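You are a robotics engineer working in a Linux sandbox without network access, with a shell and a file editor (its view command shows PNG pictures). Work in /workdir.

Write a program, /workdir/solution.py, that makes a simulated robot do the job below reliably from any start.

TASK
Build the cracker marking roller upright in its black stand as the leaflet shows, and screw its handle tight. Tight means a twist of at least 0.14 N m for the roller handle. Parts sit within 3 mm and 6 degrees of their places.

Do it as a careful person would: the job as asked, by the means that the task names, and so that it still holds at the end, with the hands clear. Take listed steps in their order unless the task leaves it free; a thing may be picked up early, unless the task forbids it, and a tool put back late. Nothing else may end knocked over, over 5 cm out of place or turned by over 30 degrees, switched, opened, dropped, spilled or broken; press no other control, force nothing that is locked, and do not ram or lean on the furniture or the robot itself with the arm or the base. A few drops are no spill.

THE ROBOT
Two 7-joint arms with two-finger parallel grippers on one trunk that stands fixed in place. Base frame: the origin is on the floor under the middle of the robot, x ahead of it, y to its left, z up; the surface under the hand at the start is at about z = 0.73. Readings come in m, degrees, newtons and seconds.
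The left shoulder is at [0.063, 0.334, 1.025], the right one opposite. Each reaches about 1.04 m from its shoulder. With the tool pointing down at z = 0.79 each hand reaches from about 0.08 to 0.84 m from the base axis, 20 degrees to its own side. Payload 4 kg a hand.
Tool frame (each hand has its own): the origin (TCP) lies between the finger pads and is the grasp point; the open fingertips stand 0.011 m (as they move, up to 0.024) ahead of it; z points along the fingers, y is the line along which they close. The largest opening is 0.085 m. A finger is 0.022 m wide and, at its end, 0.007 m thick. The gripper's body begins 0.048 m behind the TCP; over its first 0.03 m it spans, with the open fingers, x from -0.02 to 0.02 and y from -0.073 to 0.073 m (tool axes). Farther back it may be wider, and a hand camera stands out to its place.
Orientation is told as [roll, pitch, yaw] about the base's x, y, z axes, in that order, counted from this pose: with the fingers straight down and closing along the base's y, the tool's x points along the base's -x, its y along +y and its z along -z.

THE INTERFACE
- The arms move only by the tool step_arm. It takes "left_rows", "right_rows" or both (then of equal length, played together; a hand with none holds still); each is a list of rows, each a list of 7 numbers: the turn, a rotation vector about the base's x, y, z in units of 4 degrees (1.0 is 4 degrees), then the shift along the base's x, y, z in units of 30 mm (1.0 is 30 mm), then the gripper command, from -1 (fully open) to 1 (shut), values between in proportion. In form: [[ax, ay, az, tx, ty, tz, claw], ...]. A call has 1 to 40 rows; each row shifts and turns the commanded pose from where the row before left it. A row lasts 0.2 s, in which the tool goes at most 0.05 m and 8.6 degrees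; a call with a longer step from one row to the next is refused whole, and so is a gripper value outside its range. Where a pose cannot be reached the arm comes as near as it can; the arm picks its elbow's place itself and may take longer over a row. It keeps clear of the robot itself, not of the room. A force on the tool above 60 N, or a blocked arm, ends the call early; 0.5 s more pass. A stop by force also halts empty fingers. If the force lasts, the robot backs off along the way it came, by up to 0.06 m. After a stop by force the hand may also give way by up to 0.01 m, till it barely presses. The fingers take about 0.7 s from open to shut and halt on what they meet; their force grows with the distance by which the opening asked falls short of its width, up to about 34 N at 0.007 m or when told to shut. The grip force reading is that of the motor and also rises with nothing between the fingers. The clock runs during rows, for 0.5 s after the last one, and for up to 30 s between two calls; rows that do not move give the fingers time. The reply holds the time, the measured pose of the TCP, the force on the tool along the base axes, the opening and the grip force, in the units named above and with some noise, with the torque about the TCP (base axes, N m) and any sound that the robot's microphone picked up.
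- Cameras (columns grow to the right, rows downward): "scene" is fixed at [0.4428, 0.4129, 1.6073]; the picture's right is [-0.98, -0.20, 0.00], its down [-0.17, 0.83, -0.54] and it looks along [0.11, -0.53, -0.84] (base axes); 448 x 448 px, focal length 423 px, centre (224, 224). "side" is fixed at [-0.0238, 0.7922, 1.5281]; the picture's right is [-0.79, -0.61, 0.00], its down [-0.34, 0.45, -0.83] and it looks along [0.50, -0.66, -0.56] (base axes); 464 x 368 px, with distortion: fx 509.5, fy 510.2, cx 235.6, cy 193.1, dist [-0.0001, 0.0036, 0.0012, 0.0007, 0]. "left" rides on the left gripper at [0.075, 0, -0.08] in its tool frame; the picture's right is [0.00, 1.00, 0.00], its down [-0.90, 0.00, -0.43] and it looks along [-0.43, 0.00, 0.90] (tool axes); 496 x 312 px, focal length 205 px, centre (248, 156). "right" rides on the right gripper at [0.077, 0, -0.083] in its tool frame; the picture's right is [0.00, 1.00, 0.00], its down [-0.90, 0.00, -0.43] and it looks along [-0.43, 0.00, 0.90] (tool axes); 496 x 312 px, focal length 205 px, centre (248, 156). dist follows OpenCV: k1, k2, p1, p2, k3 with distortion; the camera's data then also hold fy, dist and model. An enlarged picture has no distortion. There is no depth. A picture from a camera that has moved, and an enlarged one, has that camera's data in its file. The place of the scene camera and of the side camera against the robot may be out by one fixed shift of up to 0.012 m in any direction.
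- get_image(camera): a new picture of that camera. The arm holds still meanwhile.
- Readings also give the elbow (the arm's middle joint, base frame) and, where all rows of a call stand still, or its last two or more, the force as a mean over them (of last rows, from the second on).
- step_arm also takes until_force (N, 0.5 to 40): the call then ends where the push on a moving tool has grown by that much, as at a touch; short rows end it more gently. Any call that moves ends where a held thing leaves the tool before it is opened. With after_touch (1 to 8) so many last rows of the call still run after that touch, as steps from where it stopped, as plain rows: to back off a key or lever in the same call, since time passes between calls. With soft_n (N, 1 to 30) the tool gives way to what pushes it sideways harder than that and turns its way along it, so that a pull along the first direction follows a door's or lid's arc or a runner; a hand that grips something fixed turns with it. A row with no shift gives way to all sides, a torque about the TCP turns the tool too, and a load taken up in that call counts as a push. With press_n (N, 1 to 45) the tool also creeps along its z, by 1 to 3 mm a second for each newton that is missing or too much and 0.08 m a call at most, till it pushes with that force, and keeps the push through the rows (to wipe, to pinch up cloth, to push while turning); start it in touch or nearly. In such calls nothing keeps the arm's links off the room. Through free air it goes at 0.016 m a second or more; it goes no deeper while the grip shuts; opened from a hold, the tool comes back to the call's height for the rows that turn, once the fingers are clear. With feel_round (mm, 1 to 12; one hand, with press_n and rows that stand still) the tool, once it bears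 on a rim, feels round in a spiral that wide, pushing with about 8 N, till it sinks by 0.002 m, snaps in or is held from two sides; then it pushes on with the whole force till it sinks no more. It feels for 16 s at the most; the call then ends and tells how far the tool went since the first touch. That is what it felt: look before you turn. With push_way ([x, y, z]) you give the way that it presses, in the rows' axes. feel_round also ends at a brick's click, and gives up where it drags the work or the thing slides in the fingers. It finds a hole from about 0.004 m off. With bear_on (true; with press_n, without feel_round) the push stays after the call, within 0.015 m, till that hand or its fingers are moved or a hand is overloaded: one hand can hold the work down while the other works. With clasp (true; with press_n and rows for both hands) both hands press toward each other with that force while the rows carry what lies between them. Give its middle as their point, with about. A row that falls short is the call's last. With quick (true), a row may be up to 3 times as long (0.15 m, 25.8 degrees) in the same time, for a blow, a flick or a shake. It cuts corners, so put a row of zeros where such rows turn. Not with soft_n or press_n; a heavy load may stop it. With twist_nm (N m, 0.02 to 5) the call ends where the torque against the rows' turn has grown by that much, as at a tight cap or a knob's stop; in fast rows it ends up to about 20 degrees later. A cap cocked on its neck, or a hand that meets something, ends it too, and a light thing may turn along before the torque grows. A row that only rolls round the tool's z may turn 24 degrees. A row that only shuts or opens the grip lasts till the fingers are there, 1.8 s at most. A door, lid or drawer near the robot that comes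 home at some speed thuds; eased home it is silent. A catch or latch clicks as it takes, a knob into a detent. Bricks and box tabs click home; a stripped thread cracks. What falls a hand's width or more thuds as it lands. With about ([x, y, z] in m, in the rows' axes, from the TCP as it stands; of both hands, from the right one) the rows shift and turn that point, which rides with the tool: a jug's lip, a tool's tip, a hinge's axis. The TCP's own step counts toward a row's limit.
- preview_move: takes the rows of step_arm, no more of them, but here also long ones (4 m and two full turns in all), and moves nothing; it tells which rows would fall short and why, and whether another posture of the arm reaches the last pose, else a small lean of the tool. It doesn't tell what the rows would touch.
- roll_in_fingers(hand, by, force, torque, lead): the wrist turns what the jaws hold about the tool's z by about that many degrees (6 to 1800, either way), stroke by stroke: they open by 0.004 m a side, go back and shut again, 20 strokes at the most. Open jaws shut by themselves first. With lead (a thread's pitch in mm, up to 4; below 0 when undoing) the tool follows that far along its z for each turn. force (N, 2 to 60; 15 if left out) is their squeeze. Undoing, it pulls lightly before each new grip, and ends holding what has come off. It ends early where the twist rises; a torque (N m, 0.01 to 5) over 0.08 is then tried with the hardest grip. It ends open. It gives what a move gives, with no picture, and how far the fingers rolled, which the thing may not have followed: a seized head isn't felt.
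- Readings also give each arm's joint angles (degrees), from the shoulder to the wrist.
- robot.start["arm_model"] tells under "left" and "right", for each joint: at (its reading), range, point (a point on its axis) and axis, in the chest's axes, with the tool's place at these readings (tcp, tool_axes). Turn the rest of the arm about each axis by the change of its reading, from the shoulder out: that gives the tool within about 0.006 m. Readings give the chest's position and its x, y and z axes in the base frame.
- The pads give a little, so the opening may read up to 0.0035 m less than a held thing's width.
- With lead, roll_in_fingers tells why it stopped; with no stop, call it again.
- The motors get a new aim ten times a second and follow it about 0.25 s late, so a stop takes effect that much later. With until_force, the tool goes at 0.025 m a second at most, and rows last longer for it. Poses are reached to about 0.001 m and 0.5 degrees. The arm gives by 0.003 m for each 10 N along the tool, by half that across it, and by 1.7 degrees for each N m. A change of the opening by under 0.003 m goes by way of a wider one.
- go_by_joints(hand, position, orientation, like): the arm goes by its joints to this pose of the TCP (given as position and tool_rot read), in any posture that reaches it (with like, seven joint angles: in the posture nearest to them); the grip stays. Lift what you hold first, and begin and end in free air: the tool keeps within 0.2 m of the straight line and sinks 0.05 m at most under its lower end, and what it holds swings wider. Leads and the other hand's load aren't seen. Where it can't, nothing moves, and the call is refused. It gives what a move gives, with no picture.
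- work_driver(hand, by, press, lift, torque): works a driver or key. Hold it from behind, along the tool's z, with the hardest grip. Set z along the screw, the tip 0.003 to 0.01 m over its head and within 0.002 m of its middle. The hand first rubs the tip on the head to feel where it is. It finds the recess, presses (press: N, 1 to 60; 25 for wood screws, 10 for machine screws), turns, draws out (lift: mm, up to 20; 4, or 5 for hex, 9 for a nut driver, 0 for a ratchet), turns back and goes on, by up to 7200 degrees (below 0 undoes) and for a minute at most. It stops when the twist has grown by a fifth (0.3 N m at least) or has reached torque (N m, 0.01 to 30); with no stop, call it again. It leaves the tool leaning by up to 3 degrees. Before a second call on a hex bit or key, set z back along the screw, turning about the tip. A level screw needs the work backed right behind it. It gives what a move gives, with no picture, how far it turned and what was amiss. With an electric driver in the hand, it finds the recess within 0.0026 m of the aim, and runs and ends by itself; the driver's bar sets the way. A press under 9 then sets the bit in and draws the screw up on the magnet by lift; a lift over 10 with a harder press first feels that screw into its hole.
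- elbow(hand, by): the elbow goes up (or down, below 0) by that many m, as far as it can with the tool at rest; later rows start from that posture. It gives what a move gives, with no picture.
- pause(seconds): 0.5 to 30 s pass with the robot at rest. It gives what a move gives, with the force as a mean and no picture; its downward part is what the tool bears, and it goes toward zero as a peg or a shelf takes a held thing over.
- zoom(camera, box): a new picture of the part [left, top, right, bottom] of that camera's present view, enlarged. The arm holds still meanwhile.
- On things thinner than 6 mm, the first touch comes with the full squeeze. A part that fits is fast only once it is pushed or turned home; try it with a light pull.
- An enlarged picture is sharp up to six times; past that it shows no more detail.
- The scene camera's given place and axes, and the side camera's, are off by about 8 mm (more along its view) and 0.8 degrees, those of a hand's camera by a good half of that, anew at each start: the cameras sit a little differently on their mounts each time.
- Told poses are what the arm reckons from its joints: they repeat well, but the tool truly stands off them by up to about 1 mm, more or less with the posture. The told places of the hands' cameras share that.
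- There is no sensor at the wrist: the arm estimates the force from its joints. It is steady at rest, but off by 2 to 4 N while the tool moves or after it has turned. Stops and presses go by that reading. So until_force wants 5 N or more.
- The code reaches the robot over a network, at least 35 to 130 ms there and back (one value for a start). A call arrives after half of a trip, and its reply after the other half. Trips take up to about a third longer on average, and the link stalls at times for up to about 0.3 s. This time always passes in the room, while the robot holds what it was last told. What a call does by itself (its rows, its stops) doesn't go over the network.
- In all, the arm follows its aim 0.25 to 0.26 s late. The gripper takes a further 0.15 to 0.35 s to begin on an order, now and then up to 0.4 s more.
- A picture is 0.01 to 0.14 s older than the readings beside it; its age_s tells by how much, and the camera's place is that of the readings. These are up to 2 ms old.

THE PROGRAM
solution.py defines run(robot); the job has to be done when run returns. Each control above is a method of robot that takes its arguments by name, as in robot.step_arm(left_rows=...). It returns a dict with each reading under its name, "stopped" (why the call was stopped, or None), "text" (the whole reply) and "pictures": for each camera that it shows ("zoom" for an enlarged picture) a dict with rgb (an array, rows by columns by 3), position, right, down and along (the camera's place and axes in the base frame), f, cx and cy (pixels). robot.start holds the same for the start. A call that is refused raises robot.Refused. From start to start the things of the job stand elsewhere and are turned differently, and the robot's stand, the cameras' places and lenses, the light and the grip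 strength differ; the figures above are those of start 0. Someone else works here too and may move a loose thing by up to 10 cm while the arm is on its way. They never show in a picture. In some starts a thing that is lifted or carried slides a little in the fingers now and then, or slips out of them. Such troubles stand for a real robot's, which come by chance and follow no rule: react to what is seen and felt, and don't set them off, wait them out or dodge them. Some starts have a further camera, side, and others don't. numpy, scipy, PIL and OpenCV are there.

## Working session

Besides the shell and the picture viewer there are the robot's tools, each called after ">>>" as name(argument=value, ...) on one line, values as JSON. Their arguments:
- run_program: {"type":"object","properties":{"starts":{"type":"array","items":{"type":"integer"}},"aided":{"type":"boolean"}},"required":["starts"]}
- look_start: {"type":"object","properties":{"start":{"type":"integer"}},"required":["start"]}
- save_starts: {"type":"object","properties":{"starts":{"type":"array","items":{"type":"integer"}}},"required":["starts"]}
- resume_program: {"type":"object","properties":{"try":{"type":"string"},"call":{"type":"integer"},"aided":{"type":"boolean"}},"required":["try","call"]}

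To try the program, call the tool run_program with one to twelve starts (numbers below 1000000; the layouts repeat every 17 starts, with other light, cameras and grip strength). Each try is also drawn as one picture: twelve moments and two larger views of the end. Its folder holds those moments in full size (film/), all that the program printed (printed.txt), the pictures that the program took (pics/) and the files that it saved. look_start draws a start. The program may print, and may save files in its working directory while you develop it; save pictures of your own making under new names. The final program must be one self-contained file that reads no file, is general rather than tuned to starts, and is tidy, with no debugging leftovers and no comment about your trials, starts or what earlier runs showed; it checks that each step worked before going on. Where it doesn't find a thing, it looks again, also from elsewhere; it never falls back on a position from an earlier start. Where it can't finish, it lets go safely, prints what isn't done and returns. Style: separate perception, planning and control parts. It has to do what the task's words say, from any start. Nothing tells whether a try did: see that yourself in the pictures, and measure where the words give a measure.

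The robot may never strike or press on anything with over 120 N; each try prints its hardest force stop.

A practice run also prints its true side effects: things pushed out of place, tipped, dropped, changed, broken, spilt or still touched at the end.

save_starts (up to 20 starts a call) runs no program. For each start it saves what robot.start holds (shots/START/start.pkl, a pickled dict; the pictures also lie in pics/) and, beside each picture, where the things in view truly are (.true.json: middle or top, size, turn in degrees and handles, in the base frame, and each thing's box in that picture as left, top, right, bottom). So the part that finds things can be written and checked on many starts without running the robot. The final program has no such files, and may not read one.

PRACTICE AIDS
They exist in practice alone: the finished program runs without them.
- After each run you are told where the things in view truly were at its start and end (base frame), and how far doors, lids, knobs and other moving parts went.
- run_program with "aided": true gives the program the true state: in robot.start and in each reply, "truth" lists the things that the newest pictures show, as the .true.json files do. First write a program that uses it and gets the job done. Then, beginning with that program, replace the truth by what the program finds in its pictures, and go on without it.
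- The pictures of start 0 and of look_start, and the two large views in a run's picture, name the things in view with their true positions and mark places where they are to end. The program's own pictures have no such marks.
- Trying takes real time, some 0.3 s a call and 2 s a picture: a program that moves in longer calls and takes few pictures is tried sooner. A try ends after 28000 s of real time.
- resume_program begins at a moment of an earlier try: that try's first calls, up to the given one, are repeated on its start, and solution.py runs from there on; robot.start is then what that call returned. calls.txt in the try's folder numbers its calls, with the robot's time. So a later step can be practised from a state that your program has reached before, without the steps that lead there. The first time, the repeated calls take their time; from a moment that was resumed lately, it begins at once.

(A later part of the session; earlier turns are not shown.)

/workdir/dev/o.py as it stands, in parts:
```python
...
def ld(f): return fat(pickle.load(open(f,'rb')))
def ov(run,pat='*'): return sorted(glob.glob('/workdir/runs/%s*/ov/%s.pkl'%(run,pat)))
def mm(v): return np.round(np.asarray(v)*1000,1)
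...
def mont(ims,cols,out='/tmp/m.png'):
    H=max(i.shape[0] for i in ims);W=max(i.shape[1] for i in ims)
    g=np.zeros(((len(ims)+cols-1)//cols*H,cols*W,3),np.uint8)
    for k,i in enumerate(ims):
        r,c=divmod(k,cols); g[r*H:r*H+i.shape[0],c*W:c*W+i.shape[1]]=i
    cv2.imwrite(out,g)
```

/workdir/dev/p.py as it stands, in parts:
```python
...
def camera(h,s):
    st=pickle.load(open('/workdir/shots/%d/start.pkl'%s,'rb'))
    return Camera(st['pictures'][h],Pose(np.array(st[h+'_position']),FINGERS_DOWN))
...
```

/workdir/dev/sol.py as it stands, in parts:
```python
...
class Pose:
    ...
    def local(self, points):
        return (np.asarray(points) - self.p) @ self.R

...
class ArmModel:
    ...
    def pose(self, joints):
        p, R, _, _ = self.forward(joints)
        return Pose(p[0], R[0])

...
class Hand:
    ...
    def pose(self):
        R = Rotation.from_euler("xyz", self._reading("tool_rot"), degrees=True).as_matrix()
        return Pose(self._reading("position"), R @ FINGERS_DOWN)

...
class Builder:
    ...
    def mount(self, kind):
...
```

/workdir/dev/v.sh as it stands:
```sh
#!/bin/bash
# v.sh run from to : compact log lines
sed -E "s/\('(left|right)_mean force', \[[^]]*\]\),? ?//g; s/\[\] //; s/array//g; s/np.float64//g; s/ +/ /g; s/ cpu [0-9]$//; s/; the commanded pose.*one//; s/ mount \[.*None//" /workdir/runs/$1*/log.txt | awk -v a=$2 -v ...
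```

View /tmp/m.png

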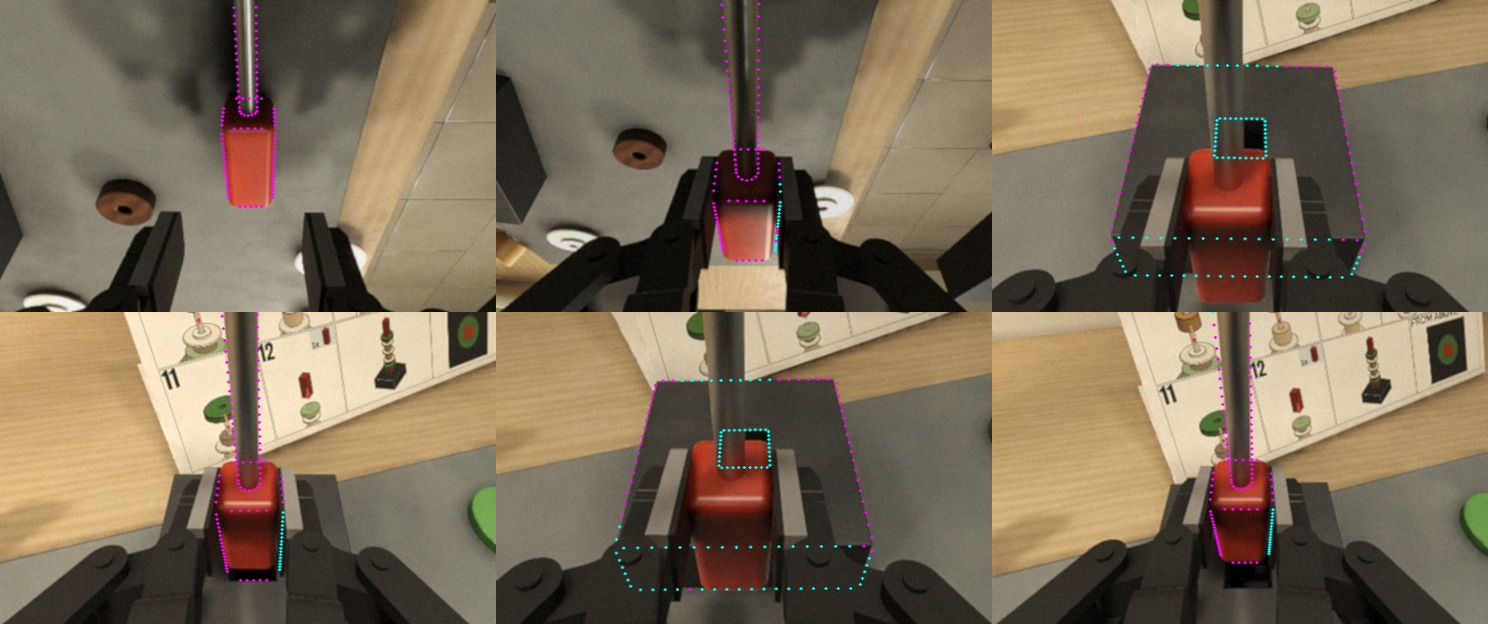

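```bash
cd /workdir && cat src/10_pictures.py
```

```text
# ======================================================================================
# Perception: pictures, and the edges that known shapes show in them
# ======================================================================================

def sample(image, pixels):
    """The image's values at any array of (column, row) places."""
    flat = np.asarray(pixels, np.float32).reshape(-1, 2)
    padded = np.pad(flat, ((0, -len(flat) % 256), (0, 0))).reshape(-1, 256, 2)
    values = cv2.remap(image, padded, None, cv2.INTER_LINEAR, borderMode=cv2.BORDER_REPLICATE)
    return values.reshape(-1, *image.shape[2:])[:len(flat)].reshape(pixels.shape[:-1] + image.shape[2:])


def told_eye(raw):
    axes = np.column_stack([raw["right"], raw["down"], raw["along"]])
    return Pose(np.array(raw["position"], float), Rotation.from_matrix(axes).as_matrix())


class Camera:
    """A camera: where it is told to sit in its tool's frame, where it truly sits, and its tint."""

    def __init__(self, raw, tool):
        self.told_mount = self.mount = tool.inverse() @ told_eye(raw)
        self.f, self.centre = raw["f"], np.array([raw["cx"], raw["cy"]])
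        self.size = np.array(raw["rgb"].shape[1::-1])
        self.grey = np.zeros(3, np.float32)

    def box_around(self, points, radius):
        """The part of the view to enlarge for balls round points given in the tool frame."""
        seen = self.mount.local(np.atleast_2d(points))
        middles = self.centre + self.f * seen[:, :2] / seen[:, 2:]
        radii = (self.f * np.array(radius) * np.linalg.norm(seen, axis=1) / seen[:, 2] ** 2)[:, None]
        low, high = (middles - radii).min(0).clip(0), (middles + radii).max(0).clip(None, self.size)
        half = np.clip(((high - low) / 2 / self.size).max(), 0.085, 0.5) * self.size
        middle = np.clip((low + high) / 2, half, self.size - half)
        return np.round([*(middle - half), *(middle + half)])


class Picture:
    """One image of a camera. Points given in the camera's frame are called 'seen'."""

    TO_COLOUR = np.array([[1 / 3, 1 / 3, 1 / 3], [1, -1, 0], [0, -1, 1]])

    def __init__(self, raw, camera, tcp):
        self.camera = camera
        self.tool = Pose(tcp, told_eye(raw).R @ camera.told_mount.R.T)
        self.f, self.centre = raw["f"], np.array([raw["cx"], raw["cy"]]) - 0.5
        self.rgb = np.asarray(raw["rgb"], np.float32)
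        self.size = np.array(self.rgb.shape[1::-1])
        self.log = np.log(self.rgb + 10)
        self.colour = (self.log @ self.TO_COLOUR.T).astype(np.float32) - camera.grey
        self._directions = {}
        self.hidden_beyond = np.full(self.rgb.shape[:2], 10, np.float32)

    @property
    def eye(self):
        return self.tool @ self.camera.mount

    def in_tool_frame(self):
        """The same picture for poses that are given in the tool frame."""
        picture = copy(self)
        picture.tool = Pose(np.zeros(3))
        return picture

    def hide_behind_balls(self, centres, radii):
        depths, seen = self.hidden_beyond.copy(), self.eye.local(centres)
        for k in np.argsort(-seen[:, 2]):
            if seen[k, 2] > 0.03:
                middle = tuple(int(v) for v in self.pixels(seen[k]))
                radius = int(self.f * (radii[k] + 0.001) / seen[k, 2])
                cv2.circle(depths, middle, radius, float(seen[k, 2]), -1)
        self.hidden_beyond = np.minimum(self.hidden_beyond, depths)

    def hide_polygon(self, corners):
        cv2.fillConvexPoly(self.hidden_beyond, self.pixels(self.eye.local(corners)).astype(np.int32), 0)

    def take_for_grey(self, points):
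        """Count colours from now on against the typical colour at these points."""
        colours, shown = self.colours(points)
        if shown.any():
            self.colour -= np.median(colours[shown], 0)
            self.camera.grey = (self.log[0, 0] @ self.TO_COLOUR.T - self.colour[0, 0]).astype(np.float32)

    def ray(self, pixel):
        return self.eye.R @ np.append((np.array(pixel) - self.centre) / self.f, 1)

    def pixels(self, seen):
        return self.centre + self.f * seen[..., :2] / np.maximum(seen[..., 2:], 0.01)

    def shows(self, seen):
        """Which points lie within the picture and are not hidden by the hand or its load."""
        pixels = self.pixels(seen)
        inside = np.all((pixels > 2) & (pixels < self.size - 3), -1)
        column, row = np.moveaxis(np.clip(pixels, 0, self.size - 1).astype(int), -1, 0)
        return inside & (seen[..., 2] > 0.02) & (seen[..., 2] < self.hidden_beyond[row, column])

    def normals(self, seen, tangents):
        along = unit(self.pixels(seen + 1e-3 * tangents) - self.pixels(seen))
        return np.stack([-along[..., 1], along[..., 0]], -1)

    def colours(self, points):
        """Brightness, redness and blueness (logarithms) at points, and which of them show."""
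        seen = self.eye.local(points)
        return sample(self.colour, self.pixels(seen)), self.shows(seen)

    def _gradients(self, image, blur):
        """Steps in brightness and in colour, across the columns and across the rows."""
        gain = np.array([1, 1.2, 1.2]) * 2.5 * np.hypot(blur, 0.8) / 8
        smooth = cv2.GaussianBlur((image @ self.TO_COLOUR.T * gain).astype(np.float32), (0, 0), blur)
        return cv2.Sobel(smooth, cv2.CV_32F, 1, 0), cv2.Sobel(smooth, cv2.CV_32F, 0, 1)

    def agreement(self, pixels, normals, blur):
        """Near 1 where a clear edge lies across the normal, 0 on plain ground, below 0 along it."""
        level = max(0, round(2 * np.log2(blur / 0.8)))
        if level not in self._directions:
            gx, gy = self._gradients(self.log, 0.8 * 2 ** (level / 2))
            xx, yy, xy = (gx * gx).sum(-1), (gy * gy).sum(-1), (gx * gy).sum(-1)
            self._directions[level] = np.dstack([xx - yy, 2 * xy]) / (xx + yy + 0.12 ** 2)[..., None]
        doubled = np.stack([normals[..., 0] ** 2 - normals[..., 1] ** 2,
                            2 * normals[..., 0] * normals[..., 1]], -1)
        return (sample(self._directions[level], pixels) * doubled).sum(-1)

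    def nearest_edges(self, pixels, normals, reach):
        """How far along each normal the most likely edge lies, and how clear it is (0 to 1)."""
        if "steps" not in self._directions:
            self._directions["steps"] = self._gradients(np.sqrt(self.rgb + 10) / 6, 0.8)
        offsets = np.arange(-2 * reach - 1, 2 * reach + 1.1, 0.5)
        places = pixels[:, None] + offsets[:, None] * normals[:, None]
        gx, gy = (sample(image, places) for image in self._directions["steps"])
        nx, ny = normals[:, None, :1], normals[:, None, 1:]
        across = np.linalg.norm(gx * nx + gy * ny, axis=-1)
        along = np.linalg.norm(gy * nx - gx * ny, axis=-1)
        before, at, after = across[:, :-2], across[:, 1:-1], across[:, 2:]
        clear = (at > before) * (at >= after) * at ** 2 / (at ** 2 + 4 * along[:, 1:-1] ** 2 + 0.15 ** 2)
        best = np.arange(len(pixels)), np.argmax(clear * np.exp(-(offsets[1:-1] / reach) ** 2 / 2), 1)
        between = (before - after)[best] / np.minimum((before - 2 * at + after)[best], -1e-6) / 4
        return offsets[1:-1][best[1]] + np.clip(between, -0.25, 0.25), clear[best]


# A shape is a function from the eye's place, in the shape's frame, to the edges that it then
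# shows: rows of a point, the edge's direction there, and a weight.

CREASE = 0.4    # an edge between two faces of one thing counts for less than its outline
NEAR = 0.25     # from within this distance a disc shows its chamfers


def line_edge(start, end, weight=1.0, spacing=0.003):
    start, end = np.array(start, float), np.array(end, float)
    count = max(1, round(np.linalg.norm(end - start) / spacing))
    points = start + (np.arange(count)[:, None] + 0.5) / count * (end - start)
    return np.c_[points, np.tile([*unit(end - start), weight], (count, 1))]


def circle_edge(radius, z, weight=1.0, least=14):
    points = circle(radius, z, max(least, round(2 * np.pi * radius / 0.003)))
    return np.c_[points, np.cross(EZ, points) / radius, np.full(len(points), weight)]


def cylinder_edges(radius, low, high, eye):
    edges = []
    for z, cap_shows in ((high, eye[2] > high), (low, eye[2] < low)):
        rim = circle_edge(radius, z)
        side_shows = rim[:, :2] @ eye[:2] > radius ** 2
        rim[:, 6] = np.where(side_shows != cap_shows, 1, CREASE * side_shows)
        edges.append(rim)
    distance = np.hypot(*eye[:2])
    if distance > 1.5 * radius and high - low > 0.005:
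        for angle in np.arctan2(eye[1], eye[0]) + np.array([-1, 1]) * np.arccos(radius / distance):
            x, y = radius * np.cos(angle), radius * np.sin(angle)
            edges.append(line_edge((x, y, low), (x, y, high), np.hypot(*unit(eye)[:2])))
    return np.vstack(edges)


def box_edges(half, eye, rounding=0.0, spacing=0.003):
    core, edges = np.array(half) - rounding, []
    for k, along in enumerate(np.eye(3)):
        first, second = np.delete(np.eye(3), k, 0)
        for a, b in ((first, second), (first, -second), (-first, second), (-first, -second)):
            middle = (a + b) * core
            shows = [(eye - middle) @ face > 0 for face in (a, b)]
            if any(shows):
                outward = unit(a + b if all(shows) else np.cross(along, eye - middle))
                middle = middle + rounding * outward * np.sign(outward @ (a + b))
                ends = middle + np.outer((-1, 1), along * (core[k] - 0.001))
                edges.append(line_edge(*ends, CREASE if all(shows) else 1, spacing))
    return np.vstack(edges)


def bore_edges(half, eye):
    """From near by, a bore shows both borders of its chamfer and a part of its far opening."""
    side, weight = np.sign(eye[2]), min(1.0, 2 * abs(unit(eye)[2]))
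    throat = side * (half - BORE_CHAMFER)
    if np.linalg.norm(eye) > NEAR:
        return circle_edge(BORE_RADIUS + 0.0003, throat, weight)
    far = circle_edge(BORE_RADIUS, -throat, weight, 28)
    in_throat = far[:, :3] + (eye - far[:, :3]) * 2 * throat / (eye[2] + throat)
    far[:, 6] *= np.hypot(*in_throat[:, :2].T) < BORE_RADIUS - 0.0002
    return np.vstack([circle_edge(BORE_RADIUS, throat, weight), far,
                      circle_edge(BORE_RADIUS + BORE_CHAMFER, side * half, CREASE * weight)])


def disc_shape(kind):
    radius, _, half = HALF_SIZE[kind]
    is_wheel = kind == "marking wheel"
    rim_half = WHEEL_RIM_HALF if is_wheel else half - RIM_CHAMFER

    def edges(eye):
        side = np.sign(eye[2])
        parts = [cylinder_edges(radius, -rim_half, rim_half, eye), bore_edges(half, eye)]
        if is_wheel:
            parts.append(circle_edge(HUB_RADIUS, side * (half - RIM_CHAMFER), 0.15))
        if np.linalg.norm(eye) < NEAR:
            border = (WHEEL_BEVEL, rim_half + WHEEL_BEVEL / 2) if is_wheel else (RIM_CHAMFER, half)
            parts.append(circle_edge(radius - border[0], side * border[1], CREASE * abs(unit(eye)[2])))
        return np.vstack(parts)
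    return edges


def handle_shape(eye):
    return box_edges(np.array(HALF_SIZE["handle"]) - 0.0007 * EZ, eye, GRIP_ROUNDING)


def rod_shape(eye, start=HALF_SIZE["axle"][2]):
    edges = cylinder_edges(ROD_RADIUS, start, HALF_SIZE["axle"][2] + ROD_LENGTH - ROD_CHAMFER, eye)
    edges[:, 6] *= np.where(np.abs(edges[:, 5]) > 0.5, 0.5, 0.2)
    return edges


def axle_shape(eye):
    return np.vstack([handle_shape(eye), rod_shape(eye)])


def socket_shape(eye):
    top = HALF_SIZE["stand"][2]
    corners = SOCKET_HALF * np.array([(1, 1), (-1, 1), (-1, -1), (1, -1), (1, 1)])
    return np.vstack([line_edge((*a, top), (*b, top)) for a, b in zip(corners, corners[1:])])


def block_shape(eye):
    return box_edges(HALF_SIZE["stand"], eye, spacing=0.006)


def stand_shape(eye):
    return np.vstack([block_shape(eye), socket_shape(eye)])


def board_shape(eye):
    edges = box_edges(HALF_SIZE["board"], eye, spacing=0.015)
    return edges[(edges[:, 6] == 1) & (np.abs(edges[:, 5]) < 0.5)]


def pads_shape(opening):
    """The finger pads in the tool frame, as the hand's own camera sees them."""
    tip, x = fingertip_reach(opening), PAD_HALF_WIDTH
    edges = []
    for inner, outer in np.outer((1, -1), (opening / 2, opening / 2 + PAD_THICKNESS)):
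        edges += [line_edge((-x, inner, tip - 0.007), (-x, inner, tip - 0.034), 1, 0.0015),
                  line_edge((0.005, inner, tip), (-0.005, inner, tip), 1, 0.001),
                  line_edge((x, outer, tip - 0.005), (x, outer, tip - 0.034), 1, 0.0015),
                  line_edge((x, inner, tip - PAD_LENGTH), (x, outer, tip - PAD_LENGTH), CREASE, 0.001),
                  line_edge((0.0101, inner, tip - 0.0025), (0.0101, outer, tip - 0.0025), 1, 0.001)]
    return lambda eye: np.vstack(edges)


def moved_shape(shape, pose):
    """A shape set at a pose within another frame."""
    def edges(eye):
        own = shape(pose.local(eye))
        return np.c_[pose.apply(own[:, :3]), own[:, 3:6] @ pose.R.T, own[:, 6]]
    return edges


SHAPES = {"handle": handle_shape, "axle": axle_shape, "stand": stand_shape, "board": board_shape,
          **{kind: disc_shape(kind) for kind in DISCS}}


def edges_in_view(shape, seen_pose):
    """A shape's edge points, directions and weights for a pose given in a camera's frame."""
    edges = shape(seen_pose.inverse().p)
    edges = edges[edges[:, 6] > 0]
    return edges[:, :3], edges[:, 3:6], edges[:, 6]


def support(shape, pose, pictures, shifts=np.zeros((1, 3)), step=0.0007):
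    """How well the pictures show the shape at this pose, for each shift: 1 at best, 0 if not at all.

    A shape of which no picture has at least half in view gets less.
    """
    agreed, shown, in_view = np.zeros((3, len(shifts)))
    for picture in pictures:
        eye = picture.eye
        seen_pose = eye.inverse() @ pose
        points, tangents, all_weights = edges_in_view(shape, seen_pose)
        seen = seen_pose.apply(points) + (shifts @ eye.R)[:, None]
        weights = all_weights * picture.shows(seen)
        if weights.any():
            normals = picture.normals(seen_pose.apply(points), tangents @ seen_pose.R.T)
            blur = 0.5 * step * picture.f / np.median(seen[0, :, 2])
            agreed += (weights * picture.agreement(picture.pixels(seen), normals, max(blur, 0.8))).sum(1)
            shown += weights.sum(1)
            in_view = np.maximum(in_view, weights.sum(1) / all_weights.sum())
    return agreed / np.maximum(shown, 1e-6) * np.minimum(2 * in_view, 1)


def shift_grid(reach, step):
    """Shifts up to reach = (x, y, z), a step apart."""
    lines = [step * np.arange(-round(r / step), round(r / step) + 1) for r in reach]
    return np.stack(np.meshgrid(*lines), -1).reshape(-1, 3)


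def search(shape, poses, pictures, reach, step):
    """Shift each pose to where the pictures support it best; gives (support, pose), best first."""
    shifts, found = shift_grid(reach, step), []
    for pose in poses:
        scores = support(shape, pose, pictures, shifts, step)
        found.append((scores.max(), pose.shifted(shifts[scores.argmax()])))
    return sorted(found, key=lambda entry: -entry[0])


def fit_edges(sightings, spread, reach):
    """The numbers x that best lay shapes on the pictures' edges.

    sightings(x) lists (picture, shape, the shape's pose in that camera's frame). Each number is
    expected within its spread of 0, and each edge at first within reach of where x = 0 puts it.
    """
    spread = np.asarray(spread, float)
    free, x = np.flatnonzero(spread), np.zeros(len(spread))
    for share in (1, 0.7, 0.5, 0.35, 0.25, 0.25):
        nudged = [sightings(x + 0.01 * spread * (np.arange(len(x)) == k)) for k in free]
        slopes, misses, weights = [np.zeros((0, len(free)))], [[]], [[]]
        for n, (picture, shape, pose) in enumerate(sightings(x)):
            points, tangents, weight = edges_in_view(shape, pose)
            shown = picture.shows(pose.apply(points))
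            if shown.sum() < 4:
                continue
            points, seen = points[shown], pose.apply(points[shown])
            pixels, normals = picture.pixels(seen), picture.normals(seen, tangents[shown] @ pose.R.T)
            scale = picture.f / np.median(seen[:, 2])
            offsets, clear = picture.nearest_edges(pixels, normals, max(1.2, share * reach * scale))
            noise = max(0.5, 0.5 * share * reach * scale, 0.0003 * scale)
            moved = np.array([picture.pixels(other[n][2].apply(points)) for other in nudged])
            slopes.append(((moved - pixels) * normals).sum(-1).T / (0.01 * noise))
            misses.append(offsets / noise)
            weights.append(0.3 * weight[shown] * clear)
        slopes, misses, weights = (np.concatenate(part) for part in (slopes, misses, weights))
        step = np.zeros(len(free))
        for softness in (16, 4, 2, 2):
            trusted = slopes.T * weights / (1 + (misses - slopes @ step) ** 2 / softness)
            step = np.linalg.solve(trusted @ slopes + np.eye(len(free)),
                                   trusted @ misses - x[free] / spread[free])
        x[free] += step * spread[free]
    return x


def refine(shape, pose, pictures, spread, reach=0.003):
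    """Fit a pose to the edges; spread tells how far it may shift along and turn about its own axes."""
    views = [picture.eye.inverse() @ pose for picture in pictures]
    x = fit_edges(lambda x: [(picture, shape, view.nudged(x)) for picture, view in zip(pictures, views)],
                  spread, reach)
    return pose.nudged(x)
```

```bash
cd /workdir && cat > /tmp/h1.py <<'E'
exec(open('/workdir/dev/o.py').read())
def common(pic,f=620,c=(150,175),size=(300,420)):
    s=f/pic.f
    M=np.array([[s,0,c[0]-s*pic.centre[0]],[0,s,c[1]-s*pic.centre[1]]])
    return cv2.warpAffine(pic.rgb[...,::-1].astype(np.uint8),M,size,flags=cv2.INTER_CUBIC)
fs=ov('021_start22','*see_held')
ims=[]
first=ld(fs[0])[0]
for f in fs:
    part,pic=ld(f)
    im=common(pic,c=(150-int(620*(pic.camera.mount.local(first.pose.p)[0]/pic.camera.mount.local(first.pose.p)[2])),60))
    im=np.clip(255*(im/255.)**0.7,0,255).astype(np.uint8)
    for y in range(0,420,30): cv2.line(im,(0,y),(20,y),(255,255,0),1)
    ims.append(im); print(os.path.basename(f),mm(part.pose.p),part.pose.axis)
mont(ims,len(ims) if len(ims)<6 else 4)
E
python3 /tmp/h1.py
```

```text
005_see_held.pkl [-17.9   0.   23.1] [ 0.9397  0.     -0.342 ]
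008_see_held.pkl [-15.9   0.6  19.5] [ 0.937   0.0023 -0.3492]
011_see_held.pkl [-14.7   1.3  14.3] [ 0.9628 -0.0146 -0.2697]
015_see_held.pkl [-14.4   0.8  17.2] [ 0.9333 -0.0069 -0.3589]
018_see_held.pkl [-14.3   0.8  16.7] [ 0.9316 -0.0066 -0.3635]
021_see_held.pkl [-17.2   1.2  16.1] [ 0.9815 -0.022  -0.19  ]
024_see_held.pkl [-16.8   0.6  19.9] [ 0.9479 -0.0071 -0.3186]
```

View /tmp/m.png

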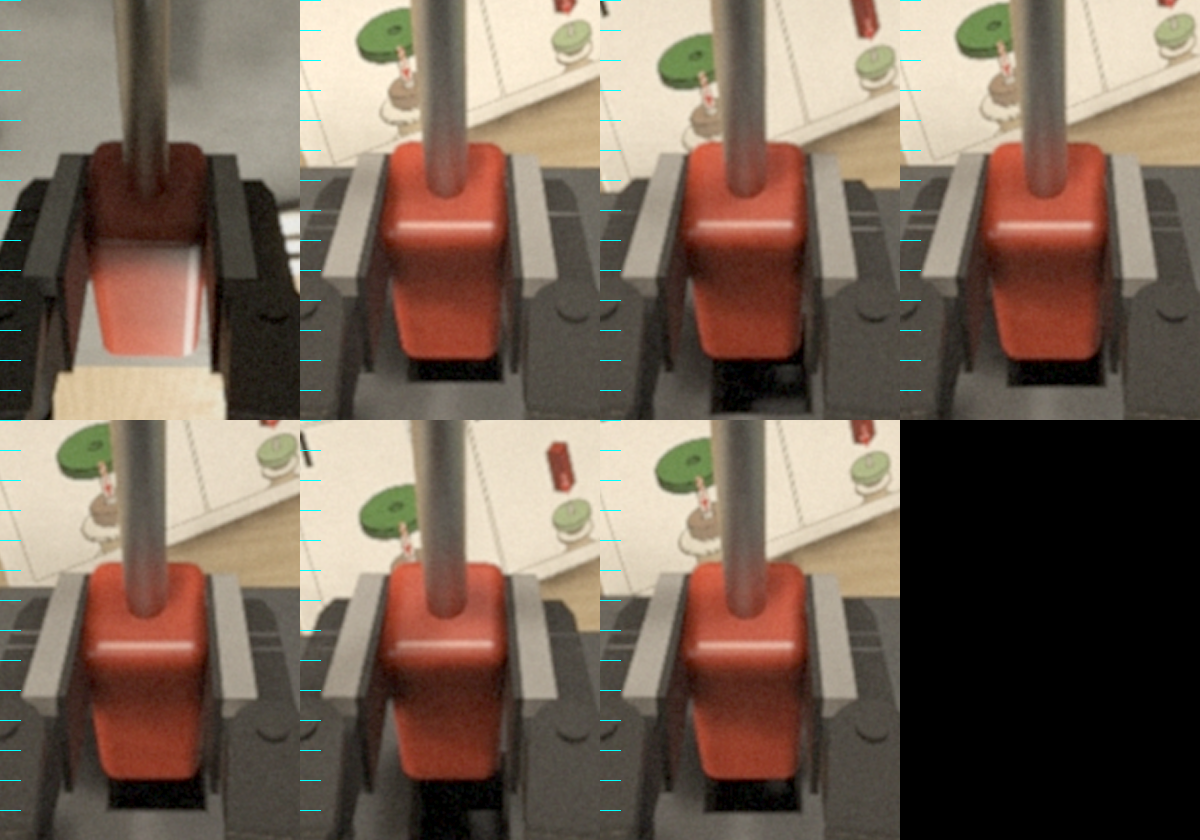

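```bash
cd /workdir && dev/v.sh 021_start21 0 500 150 | grep -E '^(#|!|>)|STOP' | grep -vE 'follow_route|^# [a-z]+ (ring|spacer|wheel) ' | sed -E 's/stopped in row/row/; s/: the force on.*//; s/\{.until_force.: 6.0\}//' | cut -c1-150
```

```text
# calib left [ 0.6 -2.9 -2.4] [-0.02 -0. 0.3 ]
# calib right [-2.9 1.6 0.4] [-0.03 -0.2 -0.04]
# 001_read_survey 11 of 11 board [ 0.5297 -0.1104 0.735 ] stand [ 0.548 -0.0868 0.76 ] leaflet [ 0.7457 -0.0321 0.73 ]
# axle [ 0.4297 -0.0495 0.752 ] 90
# handle [ 0.3545 -0.1881 0.76 ] 0
> rank_grasps [('l', 70, 2.7), ('l', 70, 2.7), ('l', 70, 2.8), ('l', 70, 2.8), ('l', 78, 2.8)]
# 002_see_again axle [0.85, 0.86] (([ 0.4297, -0.0494, 0.7517]), 'moved', ([-0.1, 0.1, -0.3]), 'tilt', 90, 90)
> feel left 1.2
# 003_see_held axle [0.72, 0.72] ('moved', ([-0.2, 0.2, 0.2]), 'turned', ([-0. , -0. , -0.1]))
# 004_see_seat True [0.62] stand [ 0.5477 -0.0865 0.76 ] axle [ 0. 0. 16.] tip [ 0.5477 -0.0865 0.946 ] [0. 0.]
# 005_see_held axle [0.8, 0.81] ('moved', ([-0.9, 0. , 1.5]), 'turned', ([ 0. , -1.9, 0. ]))
> feel left 1.1
# 006_is_in_place axle True [0.86]
!! Step 1: the axle is in place.
> rank_grasps [('l', 56, 1.2), ('l', 56, 1.4), ('l', 56, 1.4), ('r', 56, 1.5), ('l', 56, 1.6)]
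# 007_see_again guide ring [0.91, 0.93] (([0.4863, 0.0752, 0.745 ]), 'moved', ([ 0.1, -0.1, 0. ]), 'tilt', 0, 0)
> feel left 0.8
# 008_see_held guide ring [0.88, 0.88] ('moved', ([-0.3, -0. , 0.7]), 'turned', ([-0. , 0.9, -0.1]))
# 009_see_seat True [0.4, 0.3] stand [ 0.5474 -0.0872 0.76 ] axle [-0.9 -2.1 16. ] tip [ 0.5476 -0.0865 0.946 ] [0.2 0.8]
# 010_see_held guide ring [0.86, 0.87] ('moved', ([ 0.1, -0. , -0.2]), 'turned', ([ 0. , -0.2, 0. ]))
> feel left 1.0
# 011_is_in_place guide ring True [0.72]
!! Step 2: the guide ring is in place.
> rank_grasps [('r', 30, 1.6), ('r', 30, 1.8), ('r', 30, 1.9), ('r', 30, 1.9), ('r', 50, 2.0)]
# 012_see_again short spacer [0.8] (([ 0.5282, -0.4859, 0.7423]), 'moved', ([ 0.5, -1.3, -1.1]), 'tilt', 19, 20)
> feel left 0.7
# 013_see_held short spacer [0.86, 0.86] ('moved', ([-1.2, 0. , 1.1]), 'turned', ([0.7, 0.1, 0.4]))
# 014_see_seat True [0.82, 0.75] stand [ 0.5485 -0.087 0.76 ] axle [-0.4 -0.1 16. ] tip [ 0.5473 -0.0866 0.946 ] [-1.2 0.5]
# 015_see_held short spacer [0.9, 0.9] ('moved', ([ 0.3, -0. , -0.3]), 'turned', ([0.2, 0.4, 0.1]))
> feel left 1.7
# 016_is_in_place short spacer True [0.57]
!! Step 3: the short spacer is in place.
> rank_grasps [('r', 30, 1.1), ('r', 30, 1.1), ('r', 30, 1.1), ('r', 30, 1.1), ('r', 30, 1.1)]
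# 017_see_again marking wheel [0.84, 0.84] (([0.4087, 0.2209, 0.746 ]), 'moved', ([ 0.3, -0.3, 0. ]), 'tilt', 0, 0)
> feel left 0.3
!! With the marking wheel: the fingers shut to 0.000 m, which is not the marking wheel.
# 018_read_survey 8 of 8 board [ 0.5297 -0.1104 0.735 ] stand [ 0.5482 -0.0866 0.76 ] leaflet [ 0.7457 -0.0321 0.73 ]
# handle [ 0.3544 -0.188 0.76 ] 0
> rank_grasps [('r', 30, 1.1), ('r', 30, 1.1), ('r', 30, 1.1), ('r', 30, 1.1), ('r', 30, 1.1)]
# 019_see_again marking wheel [0.83, 0.82] (([0.4256, 0.1617, 0.746 ]), 'moved', ([ 0.4, -0.3, 0. ]), 'tilt', 0, 0)
> feel left 0.6
# 020_see_held marking wheel [0.72, 0.72] ('moved', ([ 0.1, 0. , -0.3]), 'turned', ([-0.8, 0.3, -0.5]))
# 021_see_seat True [0.79, 0.72] stand [ 0.5483 -0.087 0.76 ] axle [-0.8 0.1 16. ] tip [ 0.5473 -0.0864 0.946 ] [-1. 0.6]
# 022_see_held marking wheel [0.67, 0.67] ('moved', ([-0.9, -0.1, -0.7]), 'turned', ([-0.9, 0.3, -0.5]))
> feel left 0.9
# 023_is_in_place marking wheel True [0.6]
!! Step 4: the marking wheel is in place.
> rank_grasps [('r', 30, 1.5), ('r', 30, 1.6), ('r', 30, 1.6), ('r', 30, 1.6), ('l', 30, 1.6)]
# 024_see_again long spacer [0.89] (([ 0.6998, -0.168 , 0.7481]), 'moved', ([-1.1, -0.1, 2.4]), 'tilt', 28, 29)
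> feel left 0.9
# 025_see_held long spacer [0.79, 0.8] ('moved', ([-1.3, 0. , 1.5]), 'turned', ([-0.3, 0.2, -0.1]))
# 026_see_seat True [0.76, 0.75] stand [ 0.5473 -0.0866 0.76 ] axle [ 1. -0.6 16. ] tip [ 0.5486 -0.0879 0.946 ] [ 1.3 -1.3]
# 027_see_held long spacer [0.83, 0.83] ('moved', ([ 0., -0., -0.]), 'turned', ([-0., 0., -0.]))
> feel left 0.4
# 028_is_in_place long spacer True [0.58]
!! Step 5: the long spacer is in place.
> rank_grasps [('l', 42, 1.2), ('l', 42, 1.2), ('l', 42, 1.2), ('l', 30, 1.2), ('l', 42, 1.2)]
# 029_see_again marking wheel [0.86, 0.84] (([0.5051, 0.1851, 0.746 ]), 'moved', ([-0.1, -0.5, 0. ]), 'tilt', 0, 0)
> feel left 0.4
# 030_see_held marking wheel [0.81, 0.8] ('moved', ([-0.5, 0.1, 0.4]), 'turned', ([0.3, 1. , 0.2]))
# 031_see_seat True [0.54, 0.54] stand [ 0.5473 -0.0868 0.76 ] axle [ 0.4 0.2 16. ] tip [ 0.5481 -0.0857 0.946 ] [0.8 1.1]
# 032_see_held marking wheel [0.84, 0.85] ('moved', ([ 0.1, -0.1, -0.1]), 'turned', ([-0.6, 0.1, -0.5]))
> feel left 0.8
# 033_is_in_place marking wheel True [0.57]
!! Step 6: the marking wheel is in place.
> rank_grasps [('r', 20, 1.4), ('r', 20, 1.4), ('r', 20, 1.4), ('l', 42, 1.6), ('l', 30, 1.6)]
# 034_see_again long spacer [0.91] (([0.361 , 0.1327, 0.7485]), 'moved', ([-0.7, -0.3, -2.6]), 'tilt', 32, 32)
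> feel left 1.3
# 035_see_held long spacer [0.82, 0.82] ('moved', ([-1.4, 0. , -0.2]), 'turned', ([ 0.4, -0.2, 0.2]))
# 036_see_seat True [0.76, 0.69] stand [ 0.548 -0.0866 0.76 ] axle [-0.2 1.2 16. ] tip [ 0.5482 -0.0871 0.946 ] [ 0.2 -0.5]
# 037_see_held long spacer [0.77, 0.77] ('moved', ([ 0., 0., -0.]), 'turned', ([ 0.1, -0. , 0. ]))
> feel left 1.5
# 038_is_in_place long spacer True [0.6]
!! Step 7: the long spacer is in place.
> rank_grasps [('r', 10, 0.7), ('r', 10, 0.7), ('r', 10, 0.7), ('r', 10, 0.7), ('r', 10, 0.7)]
# 039_see_again marking wheel [0.87, 0.87] (([ 0.6207, -0.4588, 0.746 ]), 'moved', ([-0.2, 0.6, 0. ]), 'tilt', 0, 0)
> feel left 0.9
# 040_see_held marking wheel [0.7, 0.7] ('moved', ([0.1, 0.1, 0.6]), 'turned', ([-0.9, 0.2, -0.2]))
# 041_see_seat True [0.77, 0.6] stand [ 0.5482 -0.0867 0.76 ] axle [-2.5 -1.9 16. ] tip [ 0.5485 -0.0871 0.9459] [ 0.3 -0.4]
# 042_see_held marking wheel [0.64, 0.64, 0.64] ('moved', ([ 1.8, -0.3, 1.1]), 'turned', ([0. , 0.1, 0. ]))
> feel left 0.3
# 043_is_in_place marking wheel True [0.6]
!! Step 8: the marking wheel is in place.
> rank_grasps [('r', 10, 1.1), ('r', 10, 1.2), ('l', 10, 1.2), ('r', 10, 1.3), ('r', 10, 1.4)]
# 044_see_again short spacer [0.79] (([ 0.6615, -0.061 , 0.7458]), 'moved', ([-1.8, 0.8, -0.2]), 'tilt', 0, 18)
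> feel left 1.2
# 045_see_held short spacer [0.32, 0.61, 0.8] ('moved', ([-0.4, 0.1, 0.6]), 'turned', ([ 0.1, 17.4, 0. ]))
# 046_see_seat True [0.74, 0.56] stand [ 0.5481 -0.0874 0.76 ] axle [ 1.7 -3.2 16. ] tip [ 0.5478 -0.0862 0.946 ] [-0.3 1.2]
# 047_see_held short spacer [0.84, 0.82] ('moved', ([ 0.3, -0. , -0.5]), 'turned', ([ 0.1, 0.2, -0. ]))
> feel left 0.9
# 048_is_in_place short spacer True [0.63]
!! Step 9: the short spacer is in place.
> rank_grasps [('r', 10, 0.9), ('r', 10, 0.9), ('r', 20, 0.9), ('r', 10, 0.9), ('r', 20, 0.9)]
# 049_see_again guide ring [0.92, 0.92] (([ 0.43 , -0.4647, 0.745 ]), 'moved', ([0.4, 0.5, 0. ]), 'tilt', 0, 0)
> feel left 0.6
# 050_see_held guide ring [0.83, 0.83] ('moved', ([-0.8, 0. , -0.4]), 'turned', ([-0.2, -0.6, -0. ]))
# 051_see_seat True [0.77, 0.67] stand [ 0.5481 -0.087 0.76 ] axle [ 2.8 -1.4 16. ] tip [ 0.548 -0.0873 0.9459] [-0.1 -0.3]
# 052_see_held guide ring [0.83, 0.84] ('moved', ([-0., -0., 0.]), 'turned', ([-0.3, -0.2, -0.1]))
> feel left 1.0
# 053_is_in_place guide ring True [0.78]
!! Step 10: the guide ring is in place.
> rank_grasps [('l', 0, 1.2), ('l', 0, 1.4), ('l', 0, 1.5), ('r', 0, 1.6), ('l', 0, 1.6)]
# 054_see_again handle [0.94, 0.91] (([ 0.3534, -0.1876, 0.76 ]), 'moved', ([-1.1, 0.4, 0. ]), 'tilt', 0, 0)
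# 055_with_hole_found [-0. -0. 1.] [-0. -0. 1.]
> feel left 0.8
# 056_see_held handle [0.95, 0.95] ('moved', ([ 1.3, -0.2, 1.3]), 'turned', ([-0.1, 1.7, -0. ]))
# 057_see_seat True [0.41, 0.75] stand [ 0.5468 -0.0854 0.76 ] axle [ 1.9 1.5 16. ] tip [ 0.5483 -0.0863 0.946 ] [ 1.5 -0.9]
# 058_see_held handle [0.95, 0.95] ('moved', ([-0.3, 0. , 0.5]), 'turned', ([-0.2, 0.7, 0. ]))
308 t627/947 l step n6 d[ -0.1 0.4 -16.2] c1.00  [0.5486, -0.0861, 1.0062] w 0.0239 F [-1.1, -1.1, 0.1] Tz -0.1 STOP stopped in ro
309 t628/957 l step n5 d[ -0. -0.5 -11.8] c1.00  [0.5487, -0.0869, 0.9969] w 0.0239 F [1.1, 0.0, 1.4] Tz 0.12 STOP row 
> feel left 2.6
336 t697/1281 l step n7 d[-0. -0.3 -0.4] c0.49 {'twist_nm': 0.2} [0.5482, -0.0855, 0.9961] w 0.0239 F [-2.5, -1.4, 0.8] Tz 0.04 STOP row 5 
> felt_twist 0.0
372 t776/1614 l step n7 d[-0.4 -0.4 1.1] c0.49 {'twist_nm': 0.2} [0.5487, -0.0873, 0.995] w 0.0239 F [1.2, 0.6, -1.1] Tz 0.26 STOP row 7 (l
> felt_twist 0.15
384 t789/1680 l step n8 d[-0.5 -0.2 -0.3] c0.49 {'twist_nm': 0.2} [0.548, -0.0865, 0.9949] w 0.0239 F [-0.5, -0.3, 1.4] Tz 0.09 STOP row 3 
> felt_twist 0.05
395 t799/1720 l step n8 d[-0.4 -0.1 -0.4] c0.49 {'twist_nm': 0.2} [0.5478, -0.0867, 0.9948] w 0.0239 F [1.1, 0.2, 1.0] Tz 0.21 STOP row 3 (
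> felt_twist 0.02
428 t865/2004 l step n8 d[ 0.8 0.1 -0.4] c0.49 {'twist_nm': 0.2} [0.5468, -0.0864, 0.9931] w 0.0239 F [-1.3, -1.4, 0.7] Tz 0.05 STOP row 3 
> felt_twist 0.08
445 t894/2121 l step n8 d[0.1 0.5 0.8] c0.49 {'twist_nm': 0.2} [0.5482, -0.0878, 0.9921] w 0.0255 F [1.6, -0.1, -1.5] Tz 0.2 STOP row 4 (le
> felt_twist 0.18
456 t904/2165 l step n8 d[0.3 0.6 0.7] c0.49 {'twist_nm': 0.2} [0.547, -0.0884, 0.9923] w 0.0269 F [-1.1, 0.1, -0.1] Tz 0.24 STOP row 3 (le
> felt_twist 0.3
!! The handle bears a twist of 0.30 N m.
# 059_is_in_place handle True [0.96]
!! Step 11: the handle is in place.
!! The roller is built.
```

```bash
cd /workdir && grep -n -B12 'has left' runs/021_start19/log.txt | sed -E "s/\('(left|right)_mean force', \[[^]]*\]\),? ?//g; s/\[\] //; s/array//g; s/ +/ /g" | cut -c1-190; grep see_held runs/021_start19/log.txt | sed -E 's/array//g; s/ +/ /g' | cut -c1-130 | awk 'NR%3==0'
```

```text
310-186 t486/698 r step n15 d[ -0.1 -0. -60.3] c-0.74 {'until_force': 6.0} [0.5768, -0.1218, 0.7615] w 0.0741 F [-0.6, -1.6, 1.1] Tz 0.19 
311-> feel left 0.3 cpu 0
312-187 t488/700 r step n3 d[0. 0. 0.] c1.00 [0.5769, -0.1218, 0.7617] w 0.0521 F [-0.5, -1.8, 0.9] Tz 0.22 
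313-188 t490/702 r step n6 d[-0.4 -0. 59.7] c1.00 [0.5765, -0.122, 0.8212] w 0.0521 F [-0.3, -1.1, 1.0] Tz 0.11 
314-189 zoom right [151, 129, 356, 258] mount [ 77. -1.2 -82.8] [-25.44 0.01 90.01] None
315-# 022_see_held marking wheel [0.64, 0.66, 0.65] ('moved', ([-0. , 0. , -0.2]), 'turned', ([1.5, 0.2, 0. ]))
316-190 t493/707 r go_b [0.5773, -0.1215, 1.03] w 0.0521 F [-1.0, -1.3, -0.2] Tz 0.09 ('J', [23, 35, 2, 60, -1, 85, -81])
317-191 t496/710 r go_b [0.4595, 0.1599, 0.8213] w 0.0521 F [-0.8, 0.3, 0.1] Tz 0.04 ('J', [50, 57, -1, 57, 1, 68, -91])
318-192 t497/712 r step n3 d[ 0.2 0.3 -0.1] c1.00 [0.4595, 0.1599, 0.8212] w 0.0521 F [-0.6, 0.6, 1.0] Tz 0.12 
319-> follow_route right cost 0.4 lean None at [0.46 0.16 0.821] z [-0.02 -0.02 -1. ] J [ 50 57 -1 57 1 68 -91] cpu 0
320-193 t499/714 r step n15 d[ 0.2 0.3 -64. ] c1.00 {'until_force': 6.0} [0.4598, 0.1608, 0.7927] w 0.0 F [1.3, -1.2, -0.9] Tz -0.21 STOP stopped in row 8 (right hand): the held thing left t
321-194 t501/716 r step n3 d[0. 0. 0.] c-0.74 [0.4597, 0.1608, 0.7924] w 0.0735 F [0.8, -0.9, -0.9] Tz -0.2 
322:!! With the axle: the marking wheel has left the fingers.
# 007_see_held short spacer [0.84, 0.84] ('moved', ([-1.3, 0.1, 0.6]), 'turned', ([ 0.1, -0.5, -0. ]))
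# 013_see_held marking wheel [0.8, 0.8] ('moved', ([0.1, 0.2, 1.2]), 'turned', ([-0.8, -0.3, 0.3]))
# 020_see_held marking wheel [0.61, 0.62, 0.61] ('moved', ([-0.6, 0.1, 0.7]), 'turned', ([-0.1, 0.5, 0. ]))
# 027_see_held marking wheel [0.62, 0.62, 0.62] ('moved', ([-0.7, 0. , -0.5]), 'turned', ([-0.6, 0.2, 0. ]))
# 033_see_held marking wheel [0.61, 0.62, 0.62] ('moved', ([-0.4, 0.1, 1.3]), 'turned', ([0.6, 0.5, 0. ]))
# 040_see_held marking wheel [0.62, 0.62, 0.62] ('moved', ([-0. , 0.1, -1.2]), 'turned', ([-1.2, 0.5, 0. ]))
# 046_see_held marking wheel [0.61, 0.62, 0.61] ('moved', ([0.2, 0. , 0.1]), 'turned', ([-0.2, 0.3, 0. ]))
# 053_see_held marking wheel [0.63, 0.63, 0.62] ('moved', ([-0.1, 0.1, 0.1]), 'turned', ([-1.9, -0.2, -0. ]))
# 059_see_held marking wheel [0.59, 0.6, 0.6] ('moved', ([-0.5, 0.1, -0.2]), 'turned', ([-1.2, -0.1, -0. ]))
# 066_see_held marking wheel [0.64, 0.65, 0.64] ('moved', ([ 0.1, 0.1, -0.7]), 'turned', ([-1.9, -0.1, -0. ]))
# 072_see_held marking wheel [0.59, 0.61, 0.6] ('moved', ([-0.4, 0.2, 0.6]), 'turned', ([ 0.9, -0.2, 0. ]))
# 079_see_held marking wheel [0.59, 0.6, 0.6] ('moved', ([0.7, 0.1, 0.2]), 'turned', ([-0.6, 0.9, 0. ]))
# 085_see_held marking wheel [0.6, 0.61, 0.63] ('moved', ([ 0.3, 0. , -0.7]), 'turned', ([1.3, 0.4, 0. ]))
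```

```bash
cd /workdir && dev/v.sh 021_start21 308 345 150 | sed -E 's/stopped in row/row/; s/: the force on.*//; s/\{.twist_nm.: 0.2\}/TW/' | cut -c1-140; grep -c 'c-0.04' runs/021_start21/log.txt; sed -n '/^308 /,$p' runs/021_start21/log.txt | grep -E 'n3 d\[0. 0. 0.\] c0.49' | wc -l
```

```text
308 t627/947 l step n6 d[ -0.1 0.4 -16.2] c1.00 {'until_force': 6.0} [0.5486, -0.0861, 1.0062] w 0.0239 F [-1.1, -1.1, 0.1] Tz -0.1 STOP sto
309 t628/957 l step n5 d[ -0. -0.5 -11.8] c1.00 {'until_force': 6.0} [0.5487, -0.0869, 0.9969] w 0.0239 F [1.1, 0.0, 1.4] Tz 0.12 STOP row 
> feel left 2.6
310 t629/969 l step n3 d[0. 0. 0.] c0.49 [0.5487, -0.087, 0.9969] w 0.0239 F [0.9, 0.3, 0.7] Tz 0.08 
311 t631/985 l step n7 d[-0.3 -0. 1. ] c0.49 TW [0.5483, -0.0867, 0.9968] w 0.0239 F [-0.9, 0.4, -2.8] Tz -0.1 
312 t633/998 l step n8 d[-0.3 -0.3 1. ] c0.49 TW [0.5479, -0.0865, 0.9982] w 0.0239 F [1.3, -0.3, -2.0] Tz 0.1 
313 t636/1014 l step n8 d[-0.2 -0.2 -0.5] c0.49 TW [0.5479, -0.087, 0.9981] w 0.0239 F [0.7, -0.2, -4.1] Tz 0.0 
314 t638/1028 l step n8 d[-0.3 0.6 -0.5] c0.49 TW [0.5474, -0.0856, 0.9968] w 0.0239 F [-1.3, 0.3, -1.9] Tz -0.12 
315 t641/1045 l step n8 d[ 0.2 -0.4 0.7] c0.49 TW [0.5475, -0.0864, 0.9975] w 0.0239 F [0.7, -0.8, -3.7] Tz 0.04 
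316 t643/1057 l step n8 d[ 0.4 0.7 -0.1] c0.49 TW [0.5477, -0.0862, 0.9983] w 0.0239 F [-0.8, -2.7, -1.5] Tz 0.0 
317 t645/1062 l step n3 d[0. 0. 0.] c-0.04 [0.5477, -0.0862, 0.9982] w 0.0444 F [-1.0, -2.6, 0.5] Tz -0.07 
318 t649/1066 l step n16 d[-0. -0.5 -0.9] c-0.04 [0.5478, -0.086, 0.9965] w 0.0444 F [1.0, 0.3, 2.7] Tz 0.14 
319 t653/1069 l step n18 d[ 0.9 -0.9 0.8] c-0.04 [0.5499, -0.0875, 0.9965] w 0.0444 F [0.6, 1.1, 2.0] Tz 0.07 
320 t654/1076 l step n3 d[0. 0. 0.] c0.49 [0.5498, -0.0874, 0.9964] w 0.0239 F [0.5, 1.1, 2.0] Tz 0.11 
321 t657/1091 l step n7 d[-1.4 0.4 0.9] c0.49 TW [0.5479, -0.0867, 0.9968] w 0.0239 F [1.6, -0.5, -0.7] Tz -0.07 
322 t660/1111 l step n8 d[ 0.1 -0.3 0.4] c0.49 TW [0.5475, -0.0865, 0.9989] w 0.0239 F [-0.8, -0.2, -3.2] Tz 0.07 
323 t663/1129 l step n8 d[ 0.2 -0.2 -1.8] c0.49 TW [0.5476, -0.0871, 0.9965] w 0.0239 F [-0.1, -0.4, -0.4] Tz -0.02 
324 t666/1144 l step n8 d[-0. 0.7 0.5] c0.49 TW [0.548, -0.0868, 0.9974] w 0.0239 F [-1.2, -1.1, -2.2] Tz -0.02 
325 t668/1161 l step n8 d[-0.4 0.8 -0.5] c0.49 TW [0.5468, -0.086, 0.997] w 0.0239 F [0.4, -1.4, -3.5] Tz -0.08 
326 t671/1173 l step n8 d[ 1.1 0.3 -0.2] c0.49 TW [0.5478, -0.0857, 0.9972] w 0.0239 F [1.0, -0.4, -3.5] Tz -0.1 
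327 t673/1178 l step n3 d[0. 0. 0.] c-0.04 [0.5478, -0.0857, 0.9972] w 0.0444 F [0.2, -0.5, 0.0] Tz -0.04 
328 t676/1182 l step n15 d[-0.1 -1. -0.5] c-0.04 [0.5483, -0.0876, 0.9968] w 0.0444 F [-1.1, 1.6, 0.9] Tz -0.05 
329 t681/1186 l step n18 d[ 0.4 0.7 -0.1] c-0.04 [0.5478, -0.0875, 0.9966] w 0.0444 F [-1.8, 2.4, 0.8] Tz 0.14 
330 t682/1191 l step n3 d[0. 0. 0.] c0.49 [0.5486, -0.0867, 0.9962] w 0.0239 F [-1.9, 1.8, 0.8] Tz 0.12 
331 t685/1207 l step n8 d[-0.2 -0.3 0.5] c0.49 TW [0.5484, -0.0876, 0.9966] w 0.0239 F [1.1, 2.7, 0.9] Tz 0.08 
332 t687/1220 l step n8 d[-0.4 0.6 -0.1] c0.49 TW [0.5481, -0.0875, 0.9975] w 0.0239 F [0.0, -0.1, -1.0] Tz -0.07 
333 t690/1234 l step n8 d[-0.4 0.8 -1.1] c0.49 TW [0.5473, -0.0867, 0.9964] w 0.0239 F [1.1, -2.0, -0.8] Tz 0.0 
334 t692/1250 l step n8 d[ 0.3 0.3 -0.1] c0.49 TW [0.5469, -0.0864, 0.9965] w 0.0239 F [0.7, -0.2, 0.2] Tz 0.01 
335 t695/1266 l step n8 d[ 0.7 0.4 -0.3] c0.49 TW [0.5479, -0.0854, 0.9965] w 0.0239 F [0.5, -1.4, -0.7] Tz -0.2 
336 t697/1281 l step n7 d[-0. -0.3 -0.4] c0.49 TW [0.5482, -0.0855, 0.9961] w 0.0239 F [-2.5, -1.4, 0.8] Tz 0.04 STOP row 5 
337 t698/1291 l step n1 d[0. 0. 0.] c0.49 [0.548, -0.0858, 0.9961] w 0.0239 F [-2.1, -1.7, 2.7] Tz 0.06 
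338 t699/1296 l step n1 d[0. 0. 0.] c0.49 [0.548, -0.0858, 0.9961] w 0.0239 F [-2.2, -1.6, 3.6] Tz 0.05 
339 t700/1301 l step n1 d[0. 0. 0.] c0.49 [0.548, -0.0857, 0.9961] w 0.0239 F [-2.1, -1.6, 3.7] Tz 0.08 
340 t701/1306 l step n1 d[0. 0. 0.] c0.49 [0.548, -0.0858, 0.9961] w 0.0239 F [-2.1, -1.9, 3.6] Tz 0.06 
341 t702/1310 l step n3 d[0. 0. 0.] c-0.04 [0.548, -0.0857, 0.9952] w 0.0444 F [-2.8, -1.3, 1.5] Tz 0.0 
342 t703/1310 l step n1 d[0. 0. 0.] c-0.04 [0.548, -0.0857, 0.9951] w 0.0444 F [-2.7, -1.3, 1.6] Tz 0.04 
343 t704/1311 l step n1 d[0. 0. 0.] c-0.04 [0.548, -0.0857, 0.9951] w 0.0444 F [-2.7, -1.3, 1.6] Tz 0.06 
344 t705/1312 l step n1 d[0. 0. 0.] c-0.04 [0.548, -0.0857, 0.9951] w 0.0444 F [-2.8, -1.3, 1.5] Tz 0.05 
345 t705/1313 l step n1 d[0. 0. 0.] c-0.04 [0.548, -0.0857, 0.9951] w 0.0444 F [-2.6, -1.4, 1.8] Tz 0.08 
> felt_twist 0.0
72
15
```

```bash
cd /workdir && python3 - <<'E'
exec(open('/workdir/dev/o.py').read())
a=cv2.imread('runs/021_start22/ov/003_read_survey.jpg'); b=cv2.imread('runs/021_start22/ov/006_read_survey.jpg')
w=a.shape[1]//4
mont([a[:,:w],a[:,w:2*w],cv2.imread('runs/021_start21/ov/009_see_seat.jpg'),b[:,2*w:3*w],b[:,3*w:],cv2.imread('runs/021_start21/ov/044_see_again.jpg')],3)
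E
```

```text
(no output)
```

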